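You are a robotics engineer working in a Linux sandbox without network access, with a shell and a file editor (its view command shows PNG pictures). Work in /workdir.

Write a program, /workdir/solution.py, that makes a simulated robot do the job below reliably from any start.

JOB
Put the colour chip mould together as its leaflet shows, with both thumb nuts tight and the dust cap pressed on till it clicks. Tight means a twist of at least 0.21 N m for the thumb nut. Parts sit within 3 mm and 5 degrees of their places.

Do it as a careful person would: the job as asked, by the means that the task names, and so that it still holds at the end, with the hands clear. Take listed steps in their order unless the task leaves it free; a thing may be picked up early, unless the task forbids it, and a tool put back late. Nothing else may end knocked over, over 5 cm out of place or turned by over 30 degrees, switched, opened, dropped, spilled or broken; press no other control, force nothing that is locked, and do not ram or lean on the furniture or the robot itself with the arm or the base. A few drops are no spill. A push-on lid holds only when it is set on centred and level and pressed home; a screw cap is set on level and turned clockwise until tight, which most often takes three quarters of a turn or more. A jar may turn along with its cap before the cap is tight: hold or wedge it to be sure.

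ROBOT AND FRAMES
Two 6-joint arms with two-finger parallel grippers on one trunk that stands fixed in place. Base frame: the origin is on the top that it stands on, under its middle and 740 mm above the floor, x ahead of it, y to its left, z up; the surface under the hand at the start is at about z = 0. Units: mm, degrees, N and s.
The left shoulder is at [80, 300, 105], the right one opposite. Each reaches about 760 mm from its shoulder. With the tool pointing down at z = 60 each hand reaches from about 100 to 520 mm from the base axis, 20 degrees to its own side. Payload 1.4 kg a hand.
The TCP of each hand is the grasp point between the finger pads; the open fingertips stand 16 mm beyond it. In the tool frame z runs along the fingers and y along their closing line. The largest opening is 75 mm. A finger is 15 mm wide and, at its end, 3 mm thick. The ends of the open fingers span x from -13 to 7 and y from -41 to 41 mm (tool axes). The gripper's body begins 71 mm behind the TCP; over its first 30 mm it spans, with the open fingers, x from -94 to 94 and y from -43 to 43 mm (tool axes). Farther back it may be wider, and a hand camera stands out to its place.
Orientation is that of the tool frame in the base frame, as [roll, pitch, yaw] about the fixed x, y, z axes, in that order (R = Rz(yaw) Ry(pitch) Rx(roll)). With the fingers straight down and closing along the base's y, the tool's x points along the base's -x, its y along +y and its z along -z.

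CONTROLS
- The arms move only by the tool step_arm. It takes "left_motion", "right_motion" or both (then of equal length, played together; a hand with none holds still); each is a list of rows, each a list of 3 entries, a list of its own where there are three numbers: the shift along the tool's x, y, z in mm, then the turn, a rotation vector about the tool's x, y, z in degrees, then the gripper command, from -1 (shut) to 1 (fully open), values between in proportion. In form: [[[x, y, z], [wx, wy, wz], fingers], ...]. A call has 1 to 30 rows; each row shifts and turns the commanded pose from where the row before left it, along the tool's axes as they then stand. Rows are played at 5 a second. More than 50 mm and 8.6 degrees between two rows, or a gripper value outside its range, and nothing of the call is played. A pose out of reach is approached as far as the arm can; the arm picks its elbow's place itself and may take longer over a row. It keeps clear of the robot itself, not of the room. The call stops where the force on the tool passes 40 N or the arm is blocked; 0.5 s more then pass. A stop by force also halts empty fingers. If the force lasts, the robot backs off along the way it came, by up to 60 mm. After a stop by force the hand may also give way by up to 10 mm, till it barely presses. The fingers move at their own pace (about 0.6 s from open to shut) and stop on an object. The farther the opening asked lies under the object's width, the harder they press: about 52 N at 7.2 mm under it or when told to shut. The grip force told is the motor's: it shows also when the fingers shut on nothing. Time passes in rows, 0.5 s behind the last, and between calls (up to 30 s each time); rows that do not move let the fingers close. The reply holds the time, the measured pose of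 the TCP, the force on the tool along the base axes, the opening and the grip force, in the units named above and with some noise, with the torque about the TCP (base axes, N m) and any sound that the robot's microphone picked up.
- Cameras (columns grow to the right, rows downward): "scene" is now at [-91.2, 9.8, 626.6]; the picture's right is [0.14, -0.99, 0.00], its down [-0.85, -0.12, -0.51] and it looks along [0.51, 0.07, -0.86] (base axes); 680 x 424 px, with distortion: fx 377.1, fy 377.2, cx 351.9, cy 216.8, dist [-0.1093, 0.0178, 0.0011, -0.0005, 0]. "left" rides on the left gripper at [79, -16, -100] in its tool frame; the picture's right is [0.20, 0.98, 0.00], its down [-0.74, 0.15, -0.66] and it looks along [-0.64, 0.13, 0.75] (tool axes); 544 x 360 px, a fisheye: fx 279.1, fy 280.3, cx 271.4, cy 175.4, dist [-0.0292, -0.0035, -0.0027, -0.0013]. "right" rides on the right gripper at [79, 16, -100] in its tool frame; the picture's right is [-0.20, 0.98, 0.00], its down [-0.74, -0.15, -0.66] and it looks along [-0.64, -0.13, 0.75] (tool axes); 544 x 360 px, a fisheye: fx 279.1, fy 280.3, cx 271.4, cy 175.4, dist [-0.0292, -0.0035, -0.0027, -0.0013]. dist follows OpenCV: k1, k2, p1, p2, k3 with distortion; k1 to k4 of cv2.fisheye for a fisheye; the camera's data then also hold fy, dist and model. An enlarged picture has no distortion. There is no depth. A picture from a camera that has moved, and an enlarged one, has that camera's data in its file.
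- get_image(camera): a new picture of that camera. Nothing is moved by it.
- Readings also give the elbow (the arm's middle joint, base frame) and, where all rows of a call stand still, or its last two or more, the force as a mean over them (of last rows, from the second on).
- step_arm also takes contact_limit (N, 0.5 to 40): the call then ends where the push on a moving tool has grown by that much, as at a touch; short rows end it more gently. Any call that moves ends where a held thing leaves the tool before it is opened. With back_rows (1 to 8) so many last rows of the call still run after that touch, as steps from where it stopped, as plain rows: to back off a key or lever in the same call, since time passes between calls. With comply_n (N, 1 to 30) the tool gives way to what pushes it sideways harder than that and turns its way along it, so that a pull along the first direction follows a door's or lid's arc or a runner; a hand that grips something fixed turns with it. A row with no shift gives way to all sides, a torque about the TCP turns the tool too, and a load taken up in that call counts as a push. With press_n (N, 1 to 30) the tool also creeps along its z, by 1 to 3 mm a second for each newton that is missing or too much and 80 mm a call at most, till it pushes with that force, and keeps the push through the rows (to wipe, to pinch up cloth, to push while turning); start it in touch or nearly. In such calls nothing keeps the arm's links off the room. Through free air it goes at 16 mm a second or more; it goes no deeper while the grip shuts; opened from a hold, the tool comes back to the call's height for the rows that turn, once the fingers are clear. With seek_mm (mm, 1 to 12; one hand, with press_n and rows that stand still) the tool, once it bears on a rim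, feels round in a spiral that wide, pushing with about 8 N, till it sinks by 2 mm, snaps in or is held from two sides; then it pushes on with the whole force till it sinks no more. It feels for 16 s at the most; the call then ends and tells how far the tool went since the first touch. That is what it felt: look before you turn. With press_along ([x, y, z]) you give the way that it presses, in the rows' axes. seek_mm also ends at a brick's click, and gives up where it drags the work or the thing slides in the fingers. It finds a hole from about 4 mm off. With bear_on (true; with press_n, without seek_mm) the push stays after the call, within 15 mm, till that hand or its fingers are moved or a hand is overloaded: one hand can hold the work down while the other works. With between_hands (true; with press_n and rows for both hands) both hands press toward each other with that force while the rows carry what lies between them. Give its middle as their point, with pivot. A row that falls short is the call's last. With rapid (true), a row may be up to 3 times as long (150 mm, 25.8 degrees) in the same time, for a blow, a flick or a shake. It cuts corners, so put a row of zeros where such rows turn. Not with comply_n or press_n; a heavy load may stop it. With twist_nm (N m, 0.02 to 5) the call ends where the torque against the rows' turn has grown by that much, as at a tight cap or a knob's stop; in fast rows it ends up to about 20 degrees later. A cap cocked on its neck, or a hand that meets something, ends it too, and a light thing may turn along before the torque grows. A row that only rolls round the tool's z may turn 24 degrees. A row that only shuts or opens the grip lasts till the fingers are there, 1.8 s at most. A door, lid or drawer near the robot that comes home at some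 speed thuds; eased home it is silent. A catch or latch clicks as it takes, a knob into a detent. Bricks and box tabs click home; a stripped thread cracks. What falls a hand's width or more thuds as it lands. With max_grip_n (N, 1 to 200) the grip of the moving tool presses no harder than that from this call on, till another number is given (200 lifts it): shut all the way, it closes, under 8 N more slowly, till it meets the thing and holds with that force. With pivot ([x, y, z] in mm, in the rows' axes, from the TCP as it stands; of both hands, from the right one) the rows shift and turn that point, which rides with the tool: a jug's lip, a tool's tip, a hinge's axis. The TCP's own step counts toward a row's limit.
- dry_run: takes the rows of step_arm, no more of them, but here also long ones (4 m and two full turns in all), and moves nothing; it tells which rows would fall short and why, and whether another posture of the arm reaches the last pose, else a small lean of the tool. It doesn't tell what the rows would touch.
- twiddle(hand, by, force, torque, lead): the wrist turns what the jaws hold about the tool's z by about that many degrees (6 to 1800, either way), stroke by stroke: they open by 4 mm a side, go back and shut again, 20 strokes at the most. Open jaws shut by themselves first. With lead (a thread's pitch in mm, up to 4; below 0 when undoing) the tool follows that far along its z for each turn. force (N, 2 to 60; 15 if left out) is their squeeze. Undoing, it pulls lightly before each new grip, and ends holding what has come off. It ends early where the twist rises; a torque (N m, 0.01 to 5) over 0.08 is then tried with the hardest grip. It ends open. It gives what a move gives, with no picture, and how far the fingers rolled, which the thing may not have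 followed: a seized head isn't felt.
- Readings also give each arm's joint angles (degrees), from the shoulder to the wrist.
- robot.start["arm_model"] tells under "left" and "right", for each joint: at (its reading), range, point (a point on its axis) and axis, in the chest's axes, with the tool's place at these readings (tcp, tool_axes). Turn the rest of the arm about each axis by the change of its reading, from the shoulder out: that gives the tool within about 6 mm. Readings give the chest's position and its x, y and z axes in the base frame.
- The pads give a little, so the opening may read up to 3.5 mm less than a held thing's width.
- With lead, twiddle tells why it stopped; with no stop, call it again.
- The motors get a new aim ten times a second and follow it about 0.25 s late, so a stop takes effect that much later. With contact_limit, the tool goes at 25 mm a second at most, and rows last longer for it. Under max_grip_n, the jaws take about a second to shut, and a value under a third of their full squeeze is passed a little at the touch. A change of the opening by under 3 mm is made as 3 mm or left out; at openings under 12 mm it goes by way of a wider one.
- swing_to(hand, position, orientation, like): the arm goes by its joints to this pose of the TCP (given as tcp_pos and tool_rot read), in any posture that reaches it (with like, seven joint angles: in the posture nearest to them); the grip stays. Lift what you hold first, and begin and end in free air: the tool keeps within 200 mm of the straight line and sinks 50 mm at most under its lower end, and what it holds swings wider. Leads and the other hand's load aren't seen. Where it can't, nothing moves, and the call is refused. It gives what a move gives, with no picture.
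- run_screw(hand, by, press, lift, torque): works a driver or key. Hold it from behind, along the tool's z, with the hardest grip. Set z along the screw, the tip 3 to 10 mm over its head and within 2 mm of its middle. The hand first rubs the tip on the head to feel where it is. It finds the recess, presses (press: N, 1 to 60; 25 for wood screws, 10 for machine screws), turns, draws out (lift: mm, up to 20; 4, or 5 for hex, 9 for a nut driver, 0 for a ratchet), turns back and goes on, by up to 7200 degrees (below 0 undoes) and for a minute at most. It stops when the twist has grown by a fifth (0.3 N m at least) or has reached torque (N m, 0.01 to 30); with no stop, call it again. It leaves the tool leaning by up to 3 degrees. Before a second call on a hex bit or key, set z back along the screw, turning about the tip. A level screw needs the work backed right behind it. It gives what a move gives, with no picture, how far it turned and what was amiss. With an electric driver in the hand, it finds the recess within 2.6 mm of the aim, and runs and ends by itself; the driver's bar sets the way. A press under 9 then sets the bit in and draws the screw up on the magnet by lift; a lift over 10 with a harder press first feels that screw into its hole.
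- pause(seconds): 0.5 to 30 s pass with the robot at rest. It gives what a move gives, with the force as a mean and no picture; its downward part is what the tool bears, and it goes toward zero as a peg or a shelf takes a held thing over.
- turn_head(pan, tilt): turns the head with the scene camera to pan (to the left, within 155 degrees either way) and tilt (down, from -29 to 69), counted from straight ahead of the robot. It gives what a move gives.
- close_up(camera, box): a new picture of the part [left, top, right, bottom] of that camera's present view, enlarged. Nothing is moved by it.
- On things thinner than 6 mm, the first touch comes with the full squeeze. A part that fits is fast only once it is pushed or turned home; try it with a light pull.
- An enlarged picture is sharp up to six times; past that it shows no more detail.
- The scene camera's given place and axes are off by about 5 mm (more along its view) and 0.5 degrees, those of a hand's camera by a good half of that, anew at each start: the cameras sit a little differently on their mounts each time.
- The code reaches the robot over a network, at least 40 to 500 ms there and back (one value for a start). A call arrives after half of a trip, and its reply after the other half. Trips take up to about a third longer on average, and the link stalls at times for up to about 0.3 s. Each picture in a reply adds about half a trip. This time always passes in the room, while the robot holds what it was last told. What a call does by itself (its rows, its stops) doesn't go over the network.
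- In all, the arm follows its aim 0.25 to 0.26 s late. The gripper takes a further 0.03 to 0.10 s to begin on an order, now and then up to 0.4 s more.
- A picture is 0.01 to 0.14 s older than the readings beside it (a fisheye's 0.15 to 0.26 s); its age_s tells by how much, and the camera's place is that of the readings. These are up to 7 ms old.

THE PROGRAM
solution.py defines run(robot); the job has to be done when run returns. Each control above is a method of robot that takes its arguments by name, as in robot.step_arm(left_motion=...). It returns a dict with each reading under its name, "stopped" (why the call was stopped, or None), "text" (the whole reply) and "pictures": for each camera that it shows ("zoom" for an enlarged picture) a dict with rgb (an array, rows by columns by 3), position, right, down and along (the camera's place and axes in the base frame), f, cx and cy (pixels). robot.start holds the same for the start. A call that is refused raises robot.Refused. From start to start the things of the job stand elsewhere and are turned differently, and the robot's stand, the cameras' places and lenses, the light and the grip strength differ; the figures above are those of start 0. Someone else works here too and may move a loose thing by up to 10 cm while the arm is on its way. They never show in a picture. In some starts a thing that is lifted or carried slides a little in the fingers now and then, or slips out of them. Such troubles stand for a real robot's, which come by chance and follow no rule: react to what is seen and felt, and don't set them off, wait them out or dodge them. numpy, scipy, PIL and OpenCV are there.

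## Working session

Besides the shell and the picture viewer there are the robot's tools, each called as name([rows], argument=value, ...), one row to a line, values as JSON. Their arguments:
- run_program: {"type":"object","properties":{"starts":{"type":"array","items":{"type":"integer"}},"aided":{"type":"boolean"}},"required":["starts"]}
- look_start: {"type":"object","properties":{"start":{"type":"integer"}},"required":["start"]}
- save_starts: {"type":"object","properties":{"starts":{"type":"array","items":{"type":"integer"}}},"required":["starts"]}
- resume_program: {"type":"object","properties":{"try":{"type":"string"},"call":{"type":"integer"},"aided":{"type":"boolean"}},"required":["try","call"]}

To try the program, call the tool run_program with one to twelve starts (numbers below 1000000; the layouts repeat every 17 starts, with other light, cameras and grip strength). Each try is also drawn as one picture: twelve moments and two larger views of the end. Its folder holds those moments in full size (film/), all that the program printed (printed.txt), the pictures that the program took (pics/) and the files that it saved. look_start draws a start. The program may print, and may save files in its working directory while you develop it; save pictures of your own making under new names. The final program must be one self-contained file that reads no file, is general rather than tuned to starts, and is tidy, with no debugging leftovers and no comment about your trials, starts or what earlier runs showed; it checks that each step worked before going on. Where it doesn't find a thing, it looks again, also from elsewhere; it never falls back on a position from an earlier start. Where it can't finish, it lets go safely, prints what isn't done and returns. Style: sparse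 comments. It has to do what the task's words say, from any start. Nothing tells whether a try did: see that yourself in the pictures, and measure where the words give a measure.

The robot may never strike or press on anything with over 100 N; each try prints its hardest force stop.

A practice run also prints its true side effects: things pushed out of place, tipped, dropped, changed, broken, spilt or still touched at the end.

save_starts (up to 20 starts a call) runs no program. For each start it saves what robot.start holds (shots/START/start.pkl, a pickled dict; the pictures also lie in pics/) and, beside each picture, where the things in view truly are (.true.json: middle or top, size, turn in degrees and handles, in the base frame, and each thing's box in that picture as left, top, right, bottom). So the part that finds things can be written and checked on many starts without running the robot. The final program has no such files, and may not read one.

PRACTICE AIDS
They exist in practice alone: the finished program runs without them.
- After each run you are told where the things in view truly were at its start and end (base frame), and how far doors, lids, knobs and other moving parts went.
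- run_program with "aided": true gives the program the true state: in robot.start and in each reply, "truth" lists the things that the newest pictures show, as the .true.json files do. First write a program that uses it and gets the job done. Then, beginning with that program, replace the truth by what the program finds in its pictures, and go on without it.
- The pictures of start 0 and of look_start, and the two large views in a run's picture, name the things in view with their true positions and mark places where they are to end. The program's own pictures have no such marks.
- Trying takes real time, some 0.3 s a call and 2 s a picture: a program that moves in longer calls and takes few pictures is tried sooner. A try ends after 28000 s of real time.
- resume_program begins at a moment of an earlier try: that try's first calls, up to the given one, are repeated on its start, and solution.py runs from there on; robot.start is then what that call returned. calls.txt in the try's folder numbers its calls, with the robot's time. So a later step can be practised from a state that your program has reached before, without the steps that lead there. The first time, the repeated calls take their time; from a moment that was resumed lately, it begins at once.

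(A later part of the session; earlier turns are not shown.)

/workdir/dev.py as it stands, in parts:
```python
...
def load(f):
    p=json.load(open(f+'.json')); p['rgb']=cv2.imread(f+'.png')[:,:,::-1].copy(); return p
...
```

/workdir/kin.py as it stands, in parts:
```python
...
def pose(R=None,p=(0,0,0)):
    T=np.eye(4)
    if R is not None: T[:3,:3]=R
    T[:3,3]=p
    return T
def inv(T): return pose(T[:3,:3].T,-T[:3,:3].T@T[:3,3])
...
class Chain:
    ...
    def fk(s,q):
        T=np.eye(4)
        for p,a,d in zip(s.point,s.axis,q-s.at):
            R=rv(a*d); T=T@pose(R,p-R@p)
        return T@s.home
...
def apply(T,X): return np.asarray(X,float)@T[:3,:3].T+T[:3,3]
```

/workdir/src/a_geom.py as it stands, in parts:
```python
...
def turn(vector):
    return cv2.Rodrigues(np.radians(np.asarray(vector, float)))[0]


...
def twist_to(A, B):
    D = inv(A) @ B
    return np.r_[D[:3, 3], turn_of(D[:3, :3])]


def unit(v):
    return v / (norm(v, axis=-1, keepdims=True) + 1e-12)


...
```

run_program(starts=[1,2,3,5,6,7,9], aided=true)

```text
start 1: the program ran to its end; ended at 8 s after 10 calls; force stops 0; side effects: none; picture: runs/007_start1/film.png
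truly, at the start (base frame, mm): mould bolster middle [245.0, -35.0, 42.0], turned -90.0 degrees; cavity insert middle [107.0, 52.0, 13.0], turned 94.0 degrees; guide pin middle [413.0, 312.0, 7.0], turned 1.0 degrees; core pin middle [446.0, 185.0, 23.0], turned 66.0 degrees; cavity insert middle [322.0, 119.0, 21.0], turned 153.0 degrees; guide pin middle [456.0, 151.0, 29.0], turned 101.0 degrees; core pin middle [483.0, 234.0, 5.0], turned 90.0 degrees; runner block middle [189.0, 270.0, 21.0], turned -165.0 degrees; top plate middle [390.0, -55.0, 23.0], turned -90.0 degrees; sprue bush middle [444.0, 112.0, 25.0], turned -137.0 degrees; locating ring middle [171.0, -207.0, 14.0], turned 16.0 degrees; dust cap middle [166.0, -146.0, 16.0], turned 124.0 degrees; thumb nut middle [247.0, -267.0, 17.0], turned 45.0 degrees; thumb nut middle [338.0, -249.0, 17.0], turned -87.0 degrees; orange t-shirt middle [353.0, 414.0, 32.0], its own corners (two of the hem, then the upper outer ends) [[393.0, 367.0, 2.0], [353.0, 431.0, 1.0], [372.0, 525.0, 7.0], [422.0, 445.0, 13.0]], the middle of its top edge [374.0, 534.0, 4.0], 18% lying open; folded orange t-shirt middle [281.0, -478.0, 31.0], turned -89.0 degrees
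truly, at the end (base frame, mm): mould bolster middle [245.0, -35.0, 42.0], turned -90.0 degrees; cavity insert middle [107.0, 52.0, 13.0], turned 94.0 degrees; guide pin middle [413.0, 312.0, 7.0], turned 1.0 degrees; core pin middle [446.0, 185.0, 23.0], turned 66.0 degrees; cavity insert middle [322.0, 119.0, 21.0], turned 153.0 degrees; guide pin middle [456.0, 151.0, 29.0], turned 101.0 degrees; core pin middle [483.0, 234.0, 5.0], turned 90.0 degrees; runner block middle [189.0, 270.0, 21.0], turned -165.0 degrees; top plate middle [390.0, -55.0, 23.0], turned -90.0 degrees; sprue bush middle [444.0, 112.0, 25.0], turned -137.0 degrees; locating ring middle [171.0, -207.0, 14.0], turned 16.0 degrees; dust cap middle [166.0, -146.0, 16.0], turned 124.0 degrees; thumb nut middle [247.0, -267.0, 17.0], turned 45.0 degrees; thumb nut middle [338.0, -249.0, 17.0], turned -87.0 degrees; folded orange t-shirt middle [281.0, -478.0, 31.0], turned -89.0 degrees; orange t-shirt middle [353.0, 414.0, 32.0], its own corners (two of the hem, then the upper outer ends) [[393.0, 367.0, 2.0], [353.0, 431.0, 1.0], [372.0, 525.0, 7.0], [422.0, 445.0, 13.0]], the middle of its top edge [374.0, 534.0, 4.0], 18% lying open

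start 2: the program ran to its end; ended at 10 s after 10 calls; force stops 0; side effects: none; picture: runs/007_start2/film.png
truly, at the start (base frame, mm): mould bolster middle [245.0, 115.0, 42.0], turned -90.0 degrees; cavity insert middle [87.0, 110.0, 13.0], turned 114.0 degrees; guide pin middle [452.0, 297.0, 29.0], turned -168.0 degrees; core pin middle [472.0, 335.0, 15.0], turned -9.0 degrees; guide pin middle [431.0, 390.0, 29.0], turned -164.0 degrees; core pin middle [444.0, 161.0, 23.0], turned 126.0 degrees; runner block middle [273.0, 337.0, 21.0], turned -54.0 degrees; top plate middle [390.0, 95.0, 23.0], turned -90.0 degrees; sprue bush middle [175.0, -83.0, 25.0], turned 0.0 degrees; locating ring middle [330.0, -89.0, 14.0], turned -10.0 degrees; dust cap middle [301.0, -162.0, 16.0], turned 113.0 degrees; thumb nut middle [156.0, 27.0, 10.0], turned 110.0 degrees; thumb nut middle [474.0, -150.0, 12.0], turned -78.0 degrees; folded orange t-shirt middle [281.0, -328.0, 31.0], turned -89.0 degrees; folded orange t-shirt middle [279.0, -336.0, 10.0], turned -91.0 degrees; blue kit board middle [315.0, 115.0, 12.0], turned -90.0 degrees
truly, at the end (base frame, mm): mould bolster middle [245.0, 115.0, 42.0], turned -90.0 degrees; cavity insert middle [87.0, 110.0, 13.0], turned 114.0 degrees; guide pin middle [452.0, 297.0, 29.0], turned -168.0 degrees; core pin middle [472.0, 335.0, 15.0], turned -9.0 degrees; cavity insert middle [153.0, 398.0, 19.0], turned 135.0 degrees; guide pin middle [431.0, 390.0, 29.0], turned -164.0 degrees; core pin middle [444.0, 161.0, 23.0], turned 126.0 degrees; runner block middle [273.0, 337.0, 21.0], turned -54.0 degrees; top plate middle [390.0, 95.0, 23.0], turned -90.0 degrees; sprue bush middle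 [175.0, -83.0, 25.0], turned 0.0 degrees; locating ring middle [330.0, -89.0, 14.0], turned -10.0 degrees; dust cap middle [301.0, -162.0, 16.0], turned 113.0 degrees; thumb nut middle [156.0, 27.0, 10.0], turned 110.0 degrees; thumb nut middle [474.0, -150.0, 12.0], turned -78.0 degrees; folded orange t-shirt middle [281.0, -328.0, 31.0], turned -89.0 degrees; folded orange t-shirt middle [279.0, -336.0, 10.0], turned -91.0 degrees

start 3: the program ran to its end; ended at 6 s after 10 calls; force stops 0; side effects: none; picture: runs/007_start3/film.png
truly, at the start (base frame, mm): mould bolster middle [146.0, 131.0, 40.0], turned -87.0 degrees; cavity insert middle [256.0, 157.0, 21.0], turned 105.0 degrees; guide pin middle [447.0, 168.0, 29.0], turned 105.0 degrees; core pin middle [448.0, 246.0, 23.0], turned -121.0 degrees; cavity insert middle [154.0, 288.0, 19.0], turned -31.0 degrees; guide pin middle [451.0, 139.0, 29.0], turned -62.0 degrees; core pin middle [486.0, -138.0, 12.0], turned -46.0 degrees; runner block middle [335.0, 312.0, 21.0], turned -177.0 degrees; top plate middle [390.0, -5.0, 23.0], turned -90.0 degrees; sprue bush middle [384.0, -264.0, 25.0], turned -136.0 degrees; locating ring middle [321.0, -260.0, 14.0], turned -174.0 degrees; dust cap middle [157.0, -280.0, 13.0], turned 10.0 degrees; thumb nut middle [461.0, -230.0, 17.0], turned 57.0 degrees; thumb nut middle [231.0, -268.0, 17.0], turned -32.0 degrees; orange t-shirt middle [353.0, 464.0, 32.0], its own corners (two of the hem, then the upper outer ends) [[393.0, 417.0, 2.0], [353.0, 481.0, 1.0], [372.0, 575.0, 7.0], [422.0, 495.0, 13.0]], the middle of its top edge [374.0, 584.0, 4.0], 19% lying open; folded orange t-shirt middle [281.0, -428.0, 31.0], turned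 -89.0 degrees
truly, at the end (base frame, mm): mould bolster middle [146.0, 131.0, 40.0], turned -87.0 degrees; cavity insert middle [256.0, 157.0, 21.0], turned 105.0 degrees; guide pin middle [447.0, 168.0, 29.0], turned 105.0 degrees; core pin middle [448.0, 246.0, 23.0], turned -121.0 degrees; cavity insert middle [154.0, 288.0, 19.0], turned -31.0 degrees; guide pin middle [451.0, 139.0, 29.0], turned -62.0 degrees; core pin middle [486.0, -138.0, 12.0], turned -46.0 degrees; runner block middle [335.0, 312.0, 21.0], turned -177.0 degrees; top plate middle [390.0, -5.0, 23.0], turned -90.0 degrees; sprue bush middle [384.0, -264.0, 25.0], turned -136.0 degrees; locating ring middle [321.0, -260.0, 14.0], turned -174.0 degrees; dust cap middle [157.0, -280.0, 13.0], turned 10.0 degrees; thumb nut middle [461.0, -230.0, 17.0], turned 57.0 degrees; thumb nut middle [231.0, -268.0, 17.0], turned -32.0 degrees; orange t-shirt middle [353.0, 464.0, 32.0], its own corners (two of the hem, then the upper outer ends) [[393.0, 417.0, 2.0], [353.0, 481.0, 1.0], [372.0, 575.0, 7.0], [422.0, 495.0, 13.0]], the middle of its top edge [374.0, 584.0, 4.0], 19% lying open; folded orange t-shirt middle [281.0, -428.0, 31.0], turned -89.0 degrees

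start 5: the program ran to its end; ended at 7 s after 10 calls; force stops 0; side effects: none; picture: runs/007_start5/film.png
truly, at the start (base frame, mm): mould bolster middle [245.0, 15.0, 42.0], turned -90.0 degrees; cavity insert middle [325.0, 260.0, 21.0], turned 32.0 degrees; guide pin middle [438.0, 51.0, 29.0], turned -82.0 degrees; core pin middle [457.0, 313.0, 23.0], turned 85.0 degrees; cavity insert middle [331.0, 187.0, 21.0], turned -41.0 degrees; guide pin middle [450.0, 135.0, 29.0], turned -58.0 degrees; core pin middle [471.0, 221.0, 15.0], turned 32.0 degrees; runner block middle [89.0, 58.0, 13.0], turned -96.0 degrees; top plate middle [390.0, -5.0, 23.0], turned -90.0 degrees; sprue bush middle [299.0, -175.0, 25.0], turned -95.0 degrees; locating ring middle [394.0, -260.0, 14.0], turned -96.0 degrees; dust cap middle [311.0, -269.0, 16.0], turned -100.0 degrees; thumb nut middle [156.0, -70.0, 10.0], turned -94.0 degrees; thumb nut middle [213.0, -179.0, 17.0], turned -178.0 degrees; orange t-shirt middle [353.0, 464.0, 32.0], its own corners (two of the hem, then the upper outer ends) [[393.0, 417.0, 2.0], [353.0, 481.0, 1.0], [372.0, 575.0, 7.0], [422.0, 495.0, 13.0]], the middle of its top edge [374.0, 584.0, 4.0], 19% lying open; folded orange t-shirt middle [281.0, -428.0, 31.0], turned -89.0 degrees
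truly, at the end (base frame, mm): mould bolster middle [245.0, 15.0, 42.0], turned -90.0 degrees; cavity insert middle [325.0, 260.0, 21.0], turned 32.0 degrees; guide pin middle [438.0, 51.0, 29.0], turned -82.0 degrees; core pin middle [457.0, 313.0, 23.0], turned 85.0 degrees; cavity insert middle [331.0, 187.0, 21.0], turned -41.0 degrees; guide pin middle [450.0, 135.0, 29.0], turned -58.0 degrees; core pin middle [471.0, 221.0, 15.0], turned 32.0 degrees; runner block middle [89.0, 58.0, 13.0], turned -96.0 degrees; top plate middle [390.0, -5.0, 23.0], turned -90.0 degrees; sprue bush middle [299.0, -175.0, 25.0], turned -95.0 degrees; locating ring middle [394.0, -260.0, 14.0], turned -96.0 degrees; dust cap middle [311.0, -269.0, 16.0], turned -100.0 degrees; thumb nut middle [156.0, -70.0, 10.0], turned -94.0 degrees; thumb nut middle [213.0, -179.0, 17.0], turned -178.0 degrees; orange t-shirt middle [353.0, 464.0, 32.0], its own corners (two of the hem, then the upper outer ends) [[393.0, 417.0, 2.0], [353.0, 481.0, 1.0], [372.0, 575.0, 7.0], [422.0, 495.0, 13.0]], the middle of its top edge [374.0, 584.0, 4.0], 19% lying open; folded orange t-shirt middle [281.0, -428.0, 31.0], turned -89.0 degrees

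start 6: the program ran to its end; ended at 7 s after 10 calls; force stops 0; side effects: none; picture: runs/007_start6/film.png
truly, at the start (base frame, mm): mould bolster middle [245.0, -185.0, 42.0], turned -90.0 degrees; cavity insert middle [323.0, 9.0, 21.0], turned -9.0 degrees; guide pin middle [428.0, 121.0, 29.0], turned 162.0 degrees; core pin middle [473.0, 46.0, 15.0], turned -2.0 degrees; cavity insert middle [353.0, 81.0, 21.0], turned -127.0 degrees; guide pin middle [444.0, -248.0, 29.0], turned -80.0 degrees; core pin middle [437.0, -78.0, 23.0], turned -14.0 degrees; runner block middle [104.0, 14.0, 13.0], turned 148.0 degrees; top plate middle [390.0, -205.0, 23.0], turned -90.0 degrees; sprue bush middle [270.0, -446.0, 25.0], turned 142.0 degrees; locating ring middle [402.0, -409.0, 14.0], turned 85.0 degrees; dust cap middle [337.0, -468.0, 16.0], turned 25.0 degrees; thumb nut middle [179.0, -409.0, 17.0], turned 160.0 degrees; thumb nut middle [166.0, -358.0, 17.0], turned 135.0 degrees; orange t-shirt middle [353.0, 264.0, 32.0], its own corners (two of the hem, then the upper outer ends) [[393.0, 217.0, 2.0], [353.0, 281.0, 1.0], [372.0, 375.0, 7.0], [422.0, 295.0, 13.0]], the middle of its top edge [374.0, 384.0, 4.0], 19% lying open; folded orange t-shirt middle [281.0, -628.0, 31.0], turned -89.0 degrees
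truly, at the end (base frame, mm): mould bolster middle [245.0, -185.0, 42.0], turned -90.0 degrees; cavity insert middle [323.0, 9.0, 21.0], turned -9.0 degrees; guide pin middle [428.0, 121.0, 29.0], turned 162.0 degrees; core pin middle [473.0, 46.0, 15.0], turned -2.0 degrees; cavity insert middle [353.0, 81.0, 21.0], turned -127.0 degrees; guide pin middle [444.0, -248.0, 29.0], turned -80.0 degrees; core pin middle [437.0, -78.0, 23.0], turned -14.0 degrees; runner block middle [104.0, 14.0, 13.0], turned 148.0 degrees; top plate middle [390.0, -205.0, 23.0], turned -90.0 degrees; sprue bush middle [270.0, -446.0, 25.0], turned 142.0 degrees; locating ring middle [402.0, -409.0, 14.0], turned 85.0 degrees; dust cap middle [337.0, -468.0, 16.0], turned 25.0 degrees; thumb nut middle [179.0, -409.0, 17.0], turned 160.0 degrees; thumb nut middle [166.0, -358.0, 17.0], turned 135.0 degrees; orange t-shirt middle [353.0, 264.0, 32.0], its own corners (two of the hem, then the upper outer ends) [[393.0, 217.0, 2.0], [353.0, 281.0, 1.0], [372.0, 375.0, 7.0], [422.0, 295.0, 13.0]], the middle of its top edge [374.0, 384.0, 4.0], 19% lying open; folded orange t-shirt middle [281.0, -628.0, 31.0], turned -89.0 degrees

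start 7: the program ran to its end; ended at 9 s after 10 calls; force stops 0; side effects: none; picture: runs/007_start7/film.png
truly, at the start (base frame, mm): mould bolster middle [245.0, -85.0, 42.0], turned -90.0 degrees; cavity insert middle [80.0, -52.0, 13.0], turned 140.0 degrees; guide pin middle [444.0, -30.0, 29.0], turned 99.0 degrees; core pin middle [457.0, 148.0, 23.0], turned 41.0 degrees; cavity insert middle [152.0, 22.0, 18.0], turned 46.0 degrees; guide pin middle [486.0, 175.0, 6.0], turned -90.0 degrees; core pin middle [473.0, -178.0, 15.0], turned -80.0 degrees; runner block middle [264.0, 154.0, 21.0], turned -73.0 degrees; top plate middle [390.0, -105.0, 23.0], turned -90.0 degrees; sprue bush middle [454.0, -234.0, 25.0], turned -95.0 degrees; locating ring middle [259.0, -372.0, 14.0], turned 79.0 degrees; thumb nut middle [453.0, -421.0, 14.0], turned 178.0 degrees; thumb nut middle [174.0, -153.0, 17.0], turned -55.0 degrees; orange t-shirt middle [353.0, 364.0, 32.0], its own corners (two of the hem, then the upper outer ends) [[393.0, 317.0, 2.0], [353.0, 381.0, 1.0], [372.0, 475.0, 7.0], [422.0, 395.0, 13.0]], the middle of its top edge [374.0, 484.0, 4.0], 19% lying open; blue kit board middle [315.0, -85.0, 12.0], turned -90.0 degrees; mould leaflet middle [590.0, -102.0, 133.0], turned -90.0 degrees
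truly, at the end (base frame, mm): mould bolster middle [245.0, -85.0, 42.0], turned -90.0 degrees; cavity insert middle [80.0, -52.0, 13.0], turned 140.0 degrees; guide pin middle [444.0, -30.0, 29.0], turned 99.0 degrees; core pin middle [457.0, 148.0, 23.0], turned 41.0 degrees; cavity insert middle [152.0, 22.0, 18.0], turned 46.0 degrees; guide pin middle [486.0, 175.0, 6.0], turned -90.0 degrees; core pin middle [473.0, -178.0, 15.0], turned -80.0 degrees; runner block middle [264.0, 154.0, 21.0], turned -73.0 degrees; top plate middle [390.0, -105.0, 23.0], turned -90.0 degrees; sprue bush middle [454.0, -234.0, 25.0], turned -95.0 degrees; locating ring middle [259.0, -372.0, 14.0], turned 79.0 degrees; dust cap middle [157.0, -383.0, 13.0], turned -10.0 degrees; thumb nut middle [453.0, -421.0, 14.0], turned 178.0 degrees; thumb nut middle [174.0, -153.0, 17.0], turned -55.0 degrees; orange t-shirt middle [353.0, 364.0, 32.0], its own corners (two of the hem, then the upper outer ends) [[393.0, 317.0, 2.0], [353.0, 381.0, 1.0], [372.0, 475.0, 7.0], [422.0, 395.0, 13.0]], the middle of its top edge [374.0, 484.0, 4.0], 19% lying open; folded orange t-shirt middle [281.0, -528.0, 31.0], turned -89.0 degrees

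start 9: the program ran to its end; ended at 9 s after 10 calls; force stops 0; side effects: none; picture: runs/007_start9/film.png
truly, at the start (base frame, mm): mould bolster middle [245.0, -85.0, 42.0], turned -90.0 degrees; cavity insert middle [185.0, 115.0, 21.0], turned 137.0 degrees; guide pin middle [451.0, 115.0, 29.0], turned 145.0 degrees; core pin middle [445.0, 0.0, 23.0], turned 109.0 degrees; cavity insert middle [150.0, -26.0, 18.0], turned 108.0 degrees; guide pin middle [458.0, 73.0, 29.0], turned 30.0 degrees; core pin middle [423.0, 185.0, 23.0], turned 126.0 degrees; runner block middle [199.0, 261.0, 10.0], turned -35.0 degrees; top plate middle [390.0, -105.0, 23.0], turned -90.0 degrees; sprue bush middle [201.0, -363.0, 25.0], turned 179.0 degrees; locating ring middle [158.0, -165.0, 12.0], turned -88.0 degrees; dust cap middle [382.0, -380.0, 16.0], turned -8.0 degrees; thumb nut middle [179.0, -224.0, 17.0], turned 79.0 degrees; thumb nut middle [156.0, -316.0, 10.0], turned -63.0 degrees; orange t-shirt middle [353.0, 364.0, 32.0], its own corners (two of the hem, then the upper outer ends) [[393.0, 317.0, 2.0], [353.0, 381.0, 1.0], [372.0, 475.0, 7.0], [422.0, 395.0, 13.0]], the middle of its top edge [374.0, 484.0, 4.0], 19% lying open; blue kit board middle [315.0, -85.0, 12.0], turned -90.0 degrees
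truly, at the end (base frame, mm): mould bolster middle [245.0, -85.0, 42.0], turned -90.0 degrees; cavity insert middle [185.0, 115.0, 21.0], turned 137.0 degrees; guide pin middle [451.0, 115.0, 29.0], turned 145.0 degrees; core pin middle [445.0, 0.0, 23.0], turned 109.0 degrees; cavity insert middle [150.0, -26.0, 18.0], turned 108.0 degrees; guide pin middle [458.0, 73.0, 29.0], turned 30.0 degrees; core pin middle [423.0, 185.0, 23.0], turned 126.0 degrees; runner block middle [199.0, 261.0, 10.0], turned -35.0 degrees; top plate middle [390.0, -105.0, 23.0], turned -90.0 degrees; sprue bush middle [201.0, -363.0, 25.0], turned 179.0 degrees; locating ring middle [158.0, -165.0, 12.0], turned -88.0 degrees; dust cap middle [382.0, -380.0, 16.0], turned -8.0 degrees; thumb nut middle [179.0, -224.0, 17.0], turned 79.0 degrees; thumb nut middle [156.0, -316.0, 10.0], turned -63.0 degrees; orange t-shirt middle [353.0, 364.0, 32.0], its own corners (two of the hem, then the upper outer ends) [[393.0, 317.0, 2.0], [353.0, 381.0, 1.0], [372.0, 475.0, 7.0], [422.0, 395.0, 13.0]], the middle of its top edge [374.0, 484.0, 4.0], 19% lying open; folded orange t-shirt middle [281.0, -528.0, 31.0], turned -89.0 degrees
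```

run_program(starts=[10,12,13,14,15,16], aided=true)

```text
start 10: the program ran to its end; ended at 9 s after 10 calls; force stops 0; side effects: none; picture: runs/008_start10/film.png
truly, at the start (base frame, mm): mould bolster middle [244.0, 28.0, 42.0], turned -90.0 degrees; guide pin middle [487.0, 268.0, 6.0], turned 95.0 degrees; core pin middle [168.0, -35.0, 23.0], turned 71.0 degrees; cavity insert middle [332.0, 288.0, 21.0], turned -166.0 degrees; guide pin middle [473.0, 300.0, 21.0], turned 126.0 degrees; core pin middle [187.0, -64.0, 23.0], turned 18.0 degrees; runner block middle [280.0, 257.0, 21.0], turned 16.0 degrees; top plate middle [389.0, 7.0, 23.0], turned -90.0 degrees; sprue bush middle [435.0, -119.0, 25.0], turned 166.0 degrees; locating ring middle [356.0, -234.0, 14.0], turned 8.0 degrees; dust cap middle [195.0, -217.0, 16.0], turned -108.0 degrees; thumb nut middle [446.0, -164.0, 17.0], turned -103.0 degrees; thumb nut middle [289.0, -241.0, 17.0], turned -34.0 degrees; orange t-shirt middle [353.0, 464.0, 32.0], its own corners (two of the hem, then the upper outer ends) [[393.0, 417.0, 2.0], [353.0, 481.0, 1.0], [372.0, 575.0, 7.0], [422.0, 495.0, 13.0]], the middle of its top edge [374.0, 584.0, 4.0], 19% lying open; folded orange t-shirt middle [281.0, -428.0, 31.0], turned -89.0 degrees; folded orange t-shirt middle [279.0, -436.0, 10.0], turned -91.0 degrees
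truly, at the end (base frame, mm): mould bolster middle [244.0, 28.0, 42.0], turned -90.0 degrees; cavity insert middle [151.0, 335.0, 18.0], turned 133.0 degrees; guide pin middle [487.0, 268.0, 6.0], turned 95.0 degrees; core pin middle [168.0, -35.0, 23.0], turned 71.0 degrees; cavity insert middle [332.0, 288.0, 21.0], turned -166.0 degrees; guide pin middle [473.0, 300.0, 21.0], turned 126.0 degrees; core pin middle [187.0, -64.0, 23.0], turned 18.0 degrees; runner block middle [280.0, 257.0, 21.0], turned 16.0 degrees; top plate middle [389.0, 7.0, 23.0], turned -90.0 degrees; sprue bush middle [435.0, -119.0, 25.0], turned 166.0 degrees; locating ring middle [356.0, -234.0, 14.0], turned 8.0 degrees; dust cap middle [195.0, -217.0, 16.0], turned -108.0 degrees; thumb nut middle [446.0, -164.0, 17.0], turned -103.0 degrees; thumb nut middle [289.0, -241.0, 17.0], turned -34.0 degrees; folded orange t-shirt middle [281.0, -428.0, 31.0], turned -89.0 degrees; orange t-shirt middle [353.0, 464.0, 32.0], its own corners (two of the hem, then the upper outer ends) [[393.0, 417.0, 2.0], [353.0, 481.0, 1.0], [372.0, 575.0, 7.0], [422.0, 495.0, 13.0]], the middle of its top edge [374.0, 584.0, 4.0], 19% lying open

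start 12: the program ran to its end; ended at 7 s after 10 calls; force stops 0; side effects: none; picture: runs/008_start12/film.png
truly, at the start (base frame, mm): mould bolster middle [245.0, 15.0, 42.0], turned -90.0 degrees; cavity insert middle [190.0, 209.0, 21.0], turned 89.0 degrees; guide pin middle [427.0, 290.0, 29.0], turned 134.0 degrees; core pin middle [480.0, 254.0, 5.0], turned 90.0 degrees; cavity insert middle [158.0, 318.0, 19.0], turned 171.0 degrees; guide pin middle [473.0, 307.0, 21.0], turned -180.0 degrees; core pin middle [449.0, 51.0, 23.0], turned 0.0 degrees; runner block middle [264.0, 282.0, 21.0], turned 27.0 degrees; top plate middle [390.0, -5.0, 23.0], turned -90.0 degrees; sprue bush middle [167.0, -193.0, 25.0], turned 7.0 degrees; locating ring middle [437.0, -226.0, 14.0], turned -5.0 degrees; dust cap middle [380.0, -216.0, 16.0], turned -173.0 degrees; thumb nut middle [173.0, -112.0, 17.0], turned -58.0 degrees; thumb nut middle [275.0, -263.0, 17.0], turned -54.0 degrees; orange t-shirt middle [353.0, 464.0, 32.0], its own corners (two of the hem, then the upper outer ends) [[393.0, 417.0, 2.0], [353.0, 481.0, 1.0], [372.0, 575.0, 7.0], [422.0, 495.0, 13.0]], the middle of its top edge [374.0, 584.0, 4.0], 19% lying open; folded orange t-shirt middle [281.0, -428.0, 31.0], turned -89.0 degrees
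truly, at the end (base frame, mm): mould bolster middle [245.0, 15.0, 42.0], turned -90.0 degrees; cavity insert middle [190.0, 209.0, 21.0], turned 89.0 degrees; guide pin middle [427.0, 290.0, 29.0], turned 134.0 degrees; core pin middle [480.0, 254.0, 5.0], turned 90.0 degrees; cavity insert middle [158.0, 318.0, 19.0], turned 171.0 degrees; guide pin middle [473.0, 307.0, 21.0], turned -180.0 degrees; core pin middle [449.0, 51.0, 23.0], turned 0.0 degrees; runner block middle [264.0, 282.0, 21.0], turned 27.0 degrees; top plate middle [390.0, -5.0, 23.0], turned -90.0 degrees; sprue bush middle [167.0, -193.0, 25.0], turned 7.0 degrees; locating ring middle [437.0, -226.0, 14.0], turned -5.0 degrees; dust cap middle [380.0, -216.0, 16.0], turned -173.0 degrees; thumb nut middle [173.0, -112.0, 17.0], turned -58.0 degrees; thumb nut middle [275.0, -263.0, 17.0], turned -54.0 degrees; orange t-shirt middle [353.0, 464.0, 32.0], its own corners (two of the hem, then the upper outer ends) [[393.0, 417.0, 2.0], [353.0, 481.0, 1.0], [372.0, 575.0, 7.0], [422.0, 495.0, 13.0]], the middle of its top edge [374.0, 584.0, 4.0], 19% lying open; folded orange t-shirt middle [281.0, -428.0, 31.0], turned -89.0 degrees

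start 13: the program ran to its end; ended at 7 s after 10 calls; force stops 0; side effects: none; picture: runs/008_start13/film.png
truly, at the start (base frame, mm): mould bolster middle [243.0, 25.0, 42.0], turned -91.0 degrees; cavity insert middle [306.0, 316.0, 21.0], turned 1.0 degrees; guide pin middle [442.0, 43.0, 29.0], turned 30.0 degrees; core pin middle [483.0, 276.0, 5.0], turned -100.0 degrees; cavity insert middle [203.0, 213.0, 21.0], turned 45.0 degrees; guide pin middle [449.0, 189.0, 29.0], turned -145.0 degrees; core pin middle [436.0, -48.0, 23.0], turned -143.0 degrees; runner block middle [148.0, 73.0, 17.0], turned -90.0 degrees; top plate middle [387.0, 2.0, 23.0], turned -91.0 degrees; sprue bush middle [190.0, -168.0, 25.0], turned -99.0 degrees; locating ring middle [155.0, -243.0, 13.0], turned -12.0 degrees; dust cap middle [288.0, -249.0, 16.0], turned 90.0 degrees; thumb nut middle [277.0, -197.0, 17.0], turned -102.0 degrees; thumb nut middle [445.0, -137.0, 17.0], turned -18.0 degrees; orange t-shirt middle [353.0, 464.0, 32.0], its own corners (two of the hem, then the upper outer ends) [[393.0, 417.0, 2.0], [353.0, 481.0, 1.0], [372.0, 575.0, 7.0], [422.0, 495.0, 13.0]], the middle of its top edge [374.0, 584.0, 4.0], 19% lying open; folded orange t-shirt middle [281.0, -428.0, 31.0], turned -89.0 degrees
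truly, at the end (base frame, mm): mould bolster middle [243.0, 25.0, 42.0], turned -91.0 degrees; cavity insert middle [306.0, 316.0, 21.0], turned 1.0 degrees; guide pin middle [442.0, 43.0, 29.0], turned 30.0 degrees; core pin middle [483.0, 276.0, 5.0], turned -100.0 degrees; cavity insert middle [203.0, 213.0, 21.0], turned 45.0 degrees; guide pin middle [449.0, 189.0, 29.0], turned -145.0 degrees; core pin middle [436.0, -48.0, 23.0], turned -143.0 degrees; runner block middle [148.0, 73.0, 17.0], turned -90.0 degrees; top plate middle [387.0, 2.0, 23.0], turned -91.0 degrees; sprue bush middle [190.0, -168.0, 25.0], turned -99.0 degrees; locating ring middle [155.0, -243.0, 13.0], turned -12.0 degrees; dust cap middle [288.0, -249.0, 16.0], turned 90.0 degrees; thumb nut middle [277.0, -197.0, 17.0], turned -102.0 degrees; thumb nut middle [445.0, -137.0, 17.0], turned -18.0 degrees; folded orange t-shirt middle [281.0, -428.0, 31.0], turned -89.0 degrees; orange t-shirt middle [353.0, 464.0, 32.0], its own corners (two of the hem, then the upper outer ends) [[393.0, 417.0, 2.0], [353.0, 481.0, 1.0], [372.0, 575.0, 7.0], [422.0, 495.0, 13.0]], the middle of its top edge [374.0, 584.0, 4.0], 19% lying open

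start 14: the program ran to its end; ended at 6 s after 10 calls; force stops 0; side effects: none; picture: runs/008_start14/film.png
truly, at the start (base frame, mm): mould bolster middle [245.0, 15.0, 42.0], turned -90.0 degrees; cavity insert middle [327.0, 312.0, 21.0], turned -179.0 degrees; guide pin middle [426.0, 128.0, 29.0], turned 27.0 degrees; core pin middle [461.0, 320.0, 23.0], turned 162.0 degrees; cavity insert middle [189.0, 328.0, 21.0], turned -129.0 degrees; guide pin middle [440.0, 287.0, 29.0], turned -55.0 degrees; core pin middle [479.0, 118.0, 5.0], turned -123.0 degrees; runner block middle [152.0, 107.0, 18.0], turned -120.0 degrees; top plate middle [390.0, -5.0, 23.0], turned -90.0 degrees; sprue bush middle [459.0, -267.0, 25.0], turned 70.0 degrees; locating ring middle [450.0, -198.0, 14.0], turned 14.0 degrees; dust cap middle [338.0, -249.0, 16.0], turned -114.0 degrees; thumb nut middle [168.0, -243.0, 17.0], turned -60.0 degrees; thumb nut middle [257.0, -176.0, 17.0], turned -173.0 degrees; orange t-shirt middle [353.0, 464.0, 32.0], its own corners (two of the hem, then the upper outer ends) [[393.0, 417.0, 2.0], [353.0, 481.0, 1.0], [372.0, 575.0, 7.0], [422.0, 495.0, 13.0]], the middle of its top edge [374.0, 584.0, 4.0], 19% lying open; folded orange t-shirt middle [281.0, -428.0, 31.0], turned -89.0 degrees
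truly, at the end (base frame, mm): mould bolster middle [245.0, 15.0, 42.0], turned -90.0 degrees; cavity insert middle [327.0, 312.0, 21.0], turned -179.0 degrees; guide pin middle [426.0, 128.0, 29.0], turned 27.0 degrees; core pin middle [461.0, 320.0, 23.0], turned 162.0 degrees; cavity insert middle [189.0, 328.0, 21.0], turned -129.0 degrees; guide pin middle [440.0, 287.0, 29.0], turned -55.0 degrees; core pin middle [479.0, 118.0, 5.0], turned -123.0 degrees; runner block middle [152.0, 107.0, 18.0], turned -120.0 degrees; top plate middle [390.0, -5.0, 23.0], turned -90.0 degrees; sprue bush middle [459.0, -267.0, 25.0], turned 70.0 degrees; locating ring middle [450.0, -198.0, 14.0], turned 14.0 degrees; dust cap middle [338.0, -249.0, 16.0], turned -114.0 degrees; thumb nut middle [168.0, -243.0, 17.0], turned -60.0 degrees; thumb nut middle [257.0, -176.0, 17.0], turned -173.0 degrees; folded orange t-shirt middle [281.0, -428.0, 31.0], turned -89.0 degrees; orange t-shirt middle [353.0, 464.0, 32.0], its own corners (two of the hem, then the upper outer ends) [[393.0, 417.0, 2.0], [353.0, 481.0, 1.0], [372.0, 575.0, 7.0], [422.0, 495.0, 13.0]], the middle of its top edge [374.0, 584.0, 4.0], 19% lying open

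start 15: the program ran to its end; ended at 7 s after 10 calls; force stops 0; side effects: none; picture: runs/008_start15/film.png
truly, at the start (base frame, mm): mould bolster middle [245.0, -85.0, 42.0], turned -90.0 degrees; cavity insert middle [300.0, 57.0, 21.0], turned -28.0 degrees; guide pin middle [472.0, 83.0, 21.0], turned 136.0 degrees; core pin middle [453.0, 208.0, 23.0], turned 51.0 degrees; cavity insert middle [145.0, 195.0, 17.0], turned -152.0 degrees; guide pin middle [440.0, 92.0, 29.0], turned 65.0 degrees; core pin middle [444.0, 172.0, 23.0], turned 141.0 degrees; runner block middle [141.0, -61.0, 10.0], turned 2.0 degrees; top plate middle [390.0, -105.0, 23.0], turned -90.0 degrees; sprue bush middle [453.0, -344.0, 25.0], turned -29.0 degrees; locating ring middle [399.0, -360.0, 14.0], turned 81.0 degrees; dust cap middle [157.0, -284.0, 13.0], turned 138.0 degrees; thumb nut middle [447.0, -71.0, 17.0], turned 112.0 degrees; thumb nut middle [294.0, -344.0, 17.0], turned 123.0 degrees; orange t-shirt middle [353.0, 364.0, 32.0], its own corners (two of the hem, then the upper outer ends) [[393.0, 317.0, 2.0], [353.0, 381.0, 1.0], [372.0, 475.0, 7.0], [422.0, 395.0, 13.0]], the middle of its top edge [374.0, 484.0, 4.0], 19% lying open; blue kit board middle [315.0, -85.0, 12.0], turned -90.0 degrees
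truly, at the end (base frame, mm): mould bolster middle [245.0, -85.0, 42.0], turned -90.0 degrees; cavity insert middle [300.0, 57.0, 21.0], turned -28.0 degrees; guide pin middle [472.0, 83.0, 21.0], turned 136.0 degrees; core pin middle [453.0, 208.0, 23.0], turned 51.0 degrees; cavity insert middle [145.0, 195.0, 17.0], turned -152.0 degrees; guide pin middle [440.0, 92.0, 29.0], turned 65.0 degrees; core pin middle [444.0, 172.0, 23.0], turned 141.0 degrees; runner block middle [141.0, -61.0, 10.0], turned 2.0 degrees; top plate middle [390.0, -105.0, 23.0], turned -90.0 degrees; sprue bush middle [453.0, -344.0, 25.0], turned -29.0 degrees; locating ring middle [399.0, -360.0, 14.0], turned 81.0 degrees; dust cap middle [157.0, -284.0, 13.0], turned 138.0 degrees; thumb nut middle [447.0, -71.0, 17.0], turned 112.0 degrees; thumb nut middle [294.0, -344.0, 17.0], turned 123.0 degrees; orange t-shirt middle [353.0, 364.0, 32.0], its own corners (two of the hem, then the upper outer ends) [[393.0, 317.0, 2.0], [353.0, 381.0, 1.0], [372.0, 475.0, 7.0], [422.0, 395.0, 13.0]], the middle of its top edge [374.0, 484.0, 4.0], 19% lying open; folded orange t-shirt middle [281.0, -528.0, 31.0], turned -89.0 degrees

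start 16: the program ran to its end; ended at 6 s after 10 calls; force stops 0; side effects: none; picture: runs/008_start16/film.png
truly, at the start (base frame, mm): mould bolster middle [242.0, -67.0, 42.0], turned -91.0 degrees; cavity insert middle [146.0, 31.0, 18.0], turned 105.0 degrees; guide pin middle [428.0, 143.0, 29.0], turned -46.0 degrees; core pin middle [456.0, -115.0, 23.0], turned -71.0 degrees; cavity insert middle [289.0, 137.0, 21.0], turned 48.0 degrees; guide pin middle [454.0, 178.0, 29.0], turned -92.0 degrees; core pin middle [476.0, -80.0, 5.0], turned 90.0 degrees; runner block middle [224.0, 122.0, 21.0], turned 32.0 degrees; top plate middle [386.0, -90.0, 23.0], turned -91.0 degrees; sprue bush middle [440.0, 8.0, 25.0], turned -103.0 degrees; locating ring middle [328.0, -330.0, 14.0], turned -43.0 degrees; dust cap middle [455.0, -286.0, 16.0], turned 72.0 degrees; thumb nut middle [167.0, -106.0, 17.0], turned 88.0 degrees; thumb nut middle [260.0, -287.0, 17.0], turned -156.0 degrees; orange t-shirt middle [353.0, 364.0, 32.0], its own corners (two of the hem, then the upper outer ends) [[393.0, 317.0, 2.0], [353.0, 381.0, 1.0], [372.0, 475.0, 7.0], [422.0, 395.0, 13.0]], the middle of its top edge [374.0, 484.0, 4.0], 19% lying open; blue kit board middle [312.0, -69.0, 12.0], turned -91.0 degrees
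truly, at the end (base frame, mm): mould bolster middle [242.0, -67.0, 42.0], turned -91.0 degrees; cavity insert middle [146.0, 31.0, 18.0], turned 105.0 degrees; guide pin middle [428.0, 143.0, 29.0], turned -46.0 degrees; core pin middle [456.0, -115.0, 23.0], turned -71.0 degrees; cavity insert middle [289.0, 137.0, 21.0], turned 48.0 degrees; guide pin middle [454.0, 178.0, 29.0], turned -92.0 degrees; core pin middle [476.0, -80.0, 5.0], turned 90.0 degrees; runner block middle [224.0, 122.0, 21.0], turned 32.0 degrees; top plate middle [386.0, -90.0, 23.0], turned -91.0 degrees; sprue bush middle [440.0, 8.0, 25.0], turned -103.0 degrees; locating ring middle [328.0, -330.0, 14.0], turned -43.0 degrees; dust cap middle [455.0, -286.0, 16.0], turned 72.0 degrees; thumb nut middle [167.0, -106.0, 17.0], turned 88.0 degrees; thumb nut middle [260.0, -287.0, 17.0], turned -156.0 degrees; folded orange t-shirt middle [281.0, -528.0, 31.0], turned -89.0 degrees; orange t-shirt middle [353.0, 364.0, 32.0], its own corners (two of the hem, then the upper outer ends) [[393.0, 317.0, 2.0], [353.0, 381.0, 1.0], [372.0, 475.0, 7.0], [422.0, 395.0, 13.0]], the middle of its top edge [374.0, 484.0, 4.0], 19% lying open
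```

View /workdir/v/leaf.png

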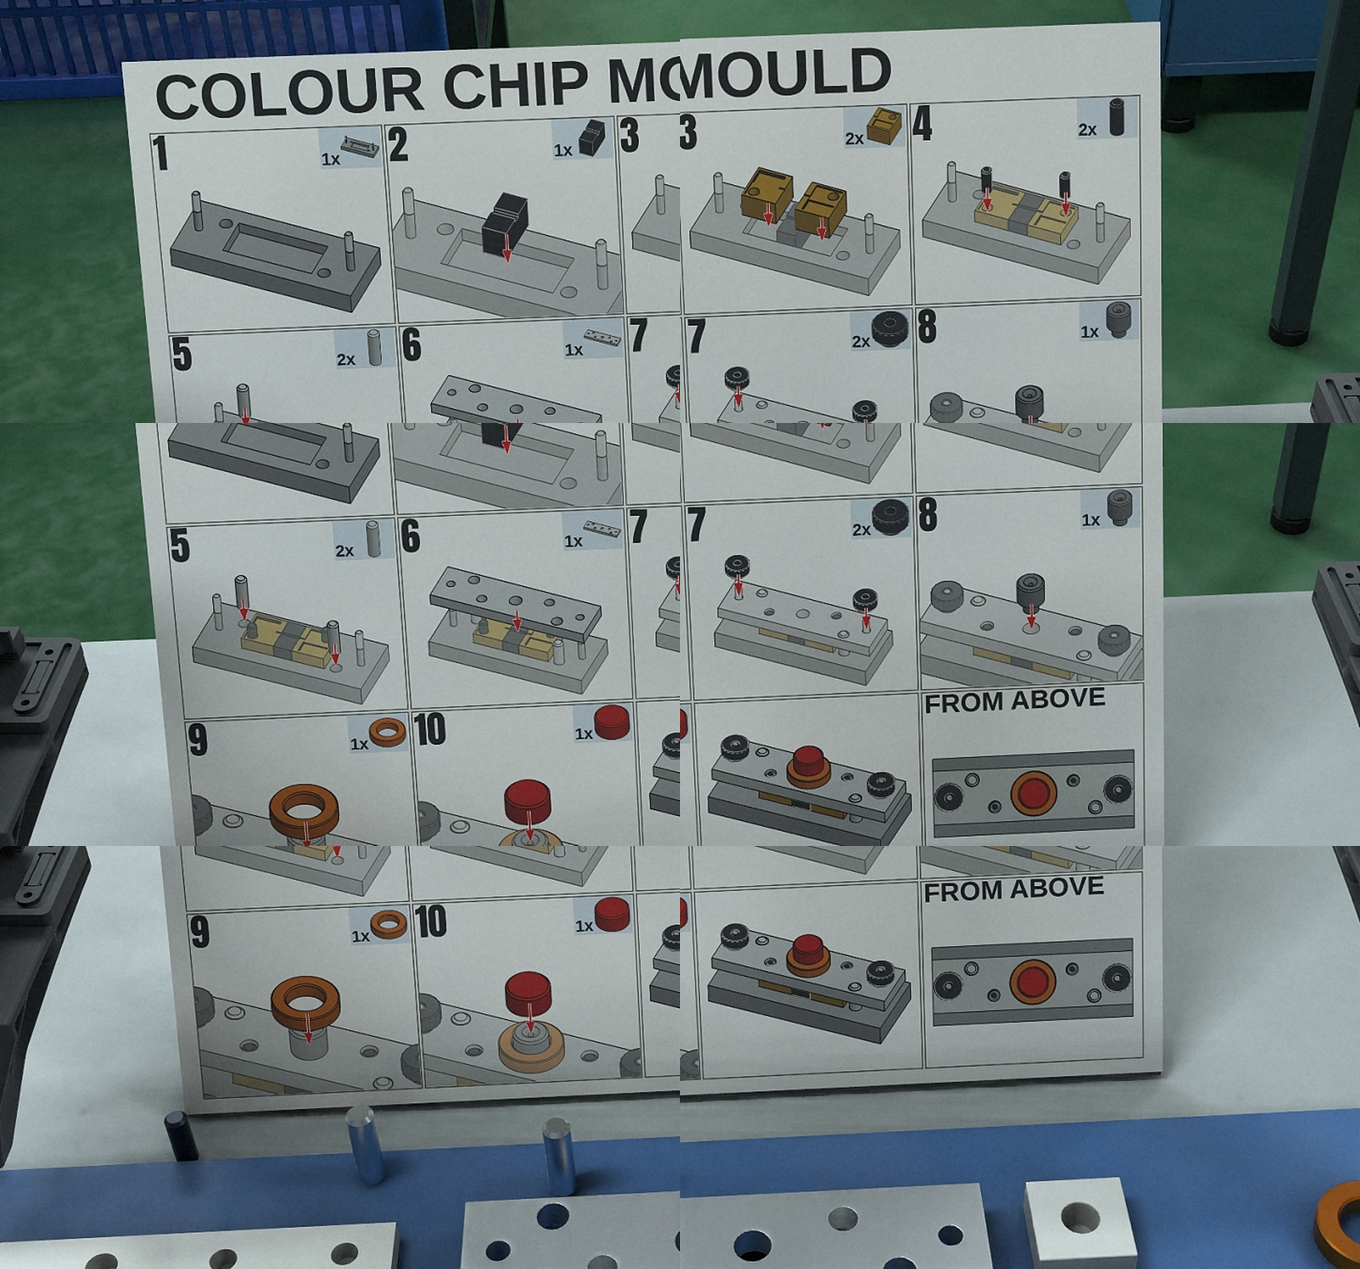

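```bash
cd /workdir && cat > errfit.py <<'E'
from dev import *
from scipy.optimize import least_squares
import kin
C=pickle.load(open('cal.pkl','rb'))
groups={}
for c in C:
    if c['score']>.7: groups.setdefault((c['run'],c['h']),[]).append(c)
def frames(ch,q):
    T=np.eye(4);P=[];A=[]
    for p,a,d in zip(ch.point,ch.axis,q-ch.at):
        P.append(apply(T,p));A.append(T[:3,:3]@a)
        R=turn(a*d);T=T@pose(p-R@p,R)
    return np.array(P),np.array(A),T@ch.home
def basis(ch,q,T,mode):
    P,A,F=frames(ch,q);R=T[:3,:3];p=T[:3,3]
    J=np.r_[R.T@np.cross(A,p-P).T*np.pi/180,R.T@A.T]
    cols=[J,np.eye(6)];sd=[[1.5]*6,[2.5]*3+[.4]*3]
    if 'base' in mode:
        B=np.r_[np.c_[R.T,R.T@np.cross(np.eye(3),p-P[0]).T*np.pi/180],np.c_[np.zeros((3,3)),R.T]]
        cols.append(B);sd.append([2]*3+[.4]*3)
    if 'sag' in mode:
        cm=[(P[1]+P[2])/2,(P[2]+P[3])/2,P[4],apply(T,[0,0,-100])];m=[1.3,1.0,.7,.9];first=[1,2,4,5]
        tau=np.array([sum(mm*9.81*np.cross(c-P[j],[0,0,-1])@A[j]/1000 for c,mm,f in zip(cm,m,first) if f>=j) for j in range(6)])
        cols.append(J*tau);sd.append([.0001,.3,.3,1,1,1])
    if 'gain' in mode:
        cols.append(J*(q-ch.at)/57.3);sd.append([.5]*6)
    if 'harm' in mode:
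        cols.append(J*np.sin(np.radians(q)));cols.append(J*np.cos(np.radians(q)));sd.append([.5]*12)
    if 'link' in mode:
        for j in range(1,6):
            B=np.r_[R.T@np.cross(np.eye(3),p-P[j]).T*np.pi/180,R.T]
            e=unit(np.cross(A[j],A[j-1]+np.array([.01,.02,.3])));f=np.cross(A[j],e)
            cols.append(B@np.c_[e,f]);sd.append([.3]*2)
        for j in(1,2,3):
            cols.append(np.r_[R.T@unit(P[j+1]-P[j]),0,0,0][:,None]);sd.append([1])
    return np.hstack(cols),np.concatenate(sd)
for mode in([],['sag'],['base'],['base','sag'],['base','sag','gain'],['base','sag','harm'],['base','sag','link']):
    res=[];X=[]
    for k,g in groups.items():
        ch=kin.Chain(g[0]['model'],np.array([0,0,104.8]))
        Hs=[];ys=[];Ws=[]
        for c in g:
            q=np.array(c['q'])[[0,1,3,4,5,6]]
            H,sd=basis(ch,q,c['read'],mode);Hs.append(H);ys.append(twist_to(c['read'],c['true']))
            D=inv(c['true'])@c['obj'];R=D[:3,:3];t=D[:3,3]
            K=np.array([[0,-t[2],t[1]],[t[2],0,-t[0]],[-t[1],t[0],0]])*np.pi/180
            Ad=np.r_[np.c_[R,K@R],np.c_[np.zeros((3,3)),R]]
            cov=Ad@np.linalg.inv(c['info'])@Ad.T+np.diag([.5]*3+[.15]*3)**2
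            Ws.append(np.linalg.inv(cov))
        def solve(idx):
            return np.linalg.solve(np.diag(sd**-2.)+sum(Hs[i].T@Ws[i]@Hs[i] for i in idx),sum(Hs[i].T@Ws[i]@ys[i] for i in idx))
        n=len(g);X.append(solve(range(n)))
        for i in range(n):
            r=ys[i]-Hs[i]@solve([j for j in range(n) if j!=i]);R=g[i]['read'][:3,:3]
            res.append(np.r_[R@r[:3],R@r[3:]])
    print(mode,'LOO rms',np.sqrt((np.array(res)**2).mean(0)),'max',np.abs(res).max(0))
    if mode==['base','sag']: print(np.array(X).round(1))
print([len(g) for g in groups.values()])
print(np.sqrt(np.median([np.diag(np.linalg.inv(c['info'])) for c in C],0)))
g=list(groups.values())[0];ch=kin.Chain(g[0]['model'],np.array([0,0,104.8]))
print(np.array([twist_to(c['read'],ch.fk(np.array(c['q'])[[0,1,3,4,5,6]])) for c in g[:6]]))
E
python3 errfit.py
```

```text
[] LOO rms [1.56 1.92 1.68 0.33 0.44 0.21] max [7.86 6.35 8.86 0.88 2.64 0.66]
['sag'] LOO rms [1.43 2.   1.37 0.29 0.45 0.2 ] max [7.38 7.13 6.59 0.75 2.59 0.59]
['base'] LOO rms [0.94 0.62 0.65 0.19 0.32 0.18] max [3.6  1.38 4.1  0.69 2.3  0.58]
['base', 'sag'] LOO rms [0.87 0.65 0.52 0.18 0.31 0.17] max [3.83 1.69 3.7  0.72 2.33 0.55]
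[[ 0.2 -1.1  1.6  0.8  1.4  0.3  0.3  0.3  0.7  0.1  0.3 -0.   5.9 -3.4  0.   0.4 -0.4 -0.   0.   0.1 -0.1  0.7  1.   0.2]
 [ 0.  -1.3  0.  -2.4 -1.  -1.8  2.   2.3 -4.9 -0.4  0.3 -0.2 -9.4  0.6 -1.  -0.5 -0.2  0.   0.   0.1  0.   0.4  0.6  0.8]
 [ 0.3  0.2  0.7  1.2  1.  -0.5 -0.7  3.4 -0.5 -0.1  0.1 -0.   8.  -1.  -0.2  0.4 -0.9 -0.   0.   0.   0.   0.3  0.2 -0.1]
 [-0.4  0.1  1.4  2.4 -1.4 -1.2 -1.4 -1.9  1.4  0.  -0.  -0.1 14.2  0.4 -2.  -0.7 -1.2 -0.   0.   0.  -0.1  1.   0.6 -0.1]
 [ 0.  -0.4  0.2  0.3 -0.2  0.5  2.4  1.5 -0.6 -0.1  0.1 -0.1  3.6  0.2 -0.4  0.7 -0.6 -0.   0.   0.   0.   0.4  0.1  1.1]
 [ 0.3 -0.8  0.7 -1.2  0.7 -1.6  6.2 -1.5 -5.4  0.   0.1 -0.1 -2.   1.7 -1.  -0.4 -0.4  0.   0.   0.  -0.1  0.8  0.6  1.1]
 [ 0.2 -0.3  0.6  0.7 -0.1 -2.7 -1.9  5.3  2.   0.2  0.3  0.1  2.2 -1.4 -0.6  0.2 -0.3 -0.   0.   0.  -0.2  0.9  0.8 -0.4]
 [ 0.6 -0.5  1.1 -1.9  1.8  2.5 -2.3 -1.6  0.  -0.   0.2  0.2 -6.9 -0.6 -1.1 -0.4 -0.7  0.   0.   0.  -0.1  0.5  0.5  1.2]]
['base', 'sag', 'gain'] LOO rms [0.81 0.65 0.54 0.17 0.32 0.17] max [3.47 1.54 3.86 0.75 2.34 0.64]
['base', 'sag', 'harm'] LOO rms [0.81 0.64 0.54 0.17 0.32 0.17] max [3.44 1.55 3.87 0.74 2.33 0.52]
['base', 'sag', 'link'] LOO rms [0.86 0.67 0.52 0.17 0.31 0.17] max [3.74 1.56 3.72 0.72 2.33 0.48]
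[15, 12, 15, 15, 15, 15, 15, 15]
[0.07 0.07 0.18 0.14 0.14 0.06]
[[ 0.04 -0.15  0.35  0.04  0.03  0.01]
 [ 0.13 -0.18  0.4   0.09 -0.02 -0.01]
 [ 0.18 -0.15 -0.41  0.1  -0.05  0.05]
 [-0.21  0.16  0.32  0.01 -0.04 -0.  ]
 [ 0.1   0.04  0.71  0.09 -0.04  0.04]
 [ 0.35 -0.29 -0.04  0.09 -0.01 -0.05]]
```

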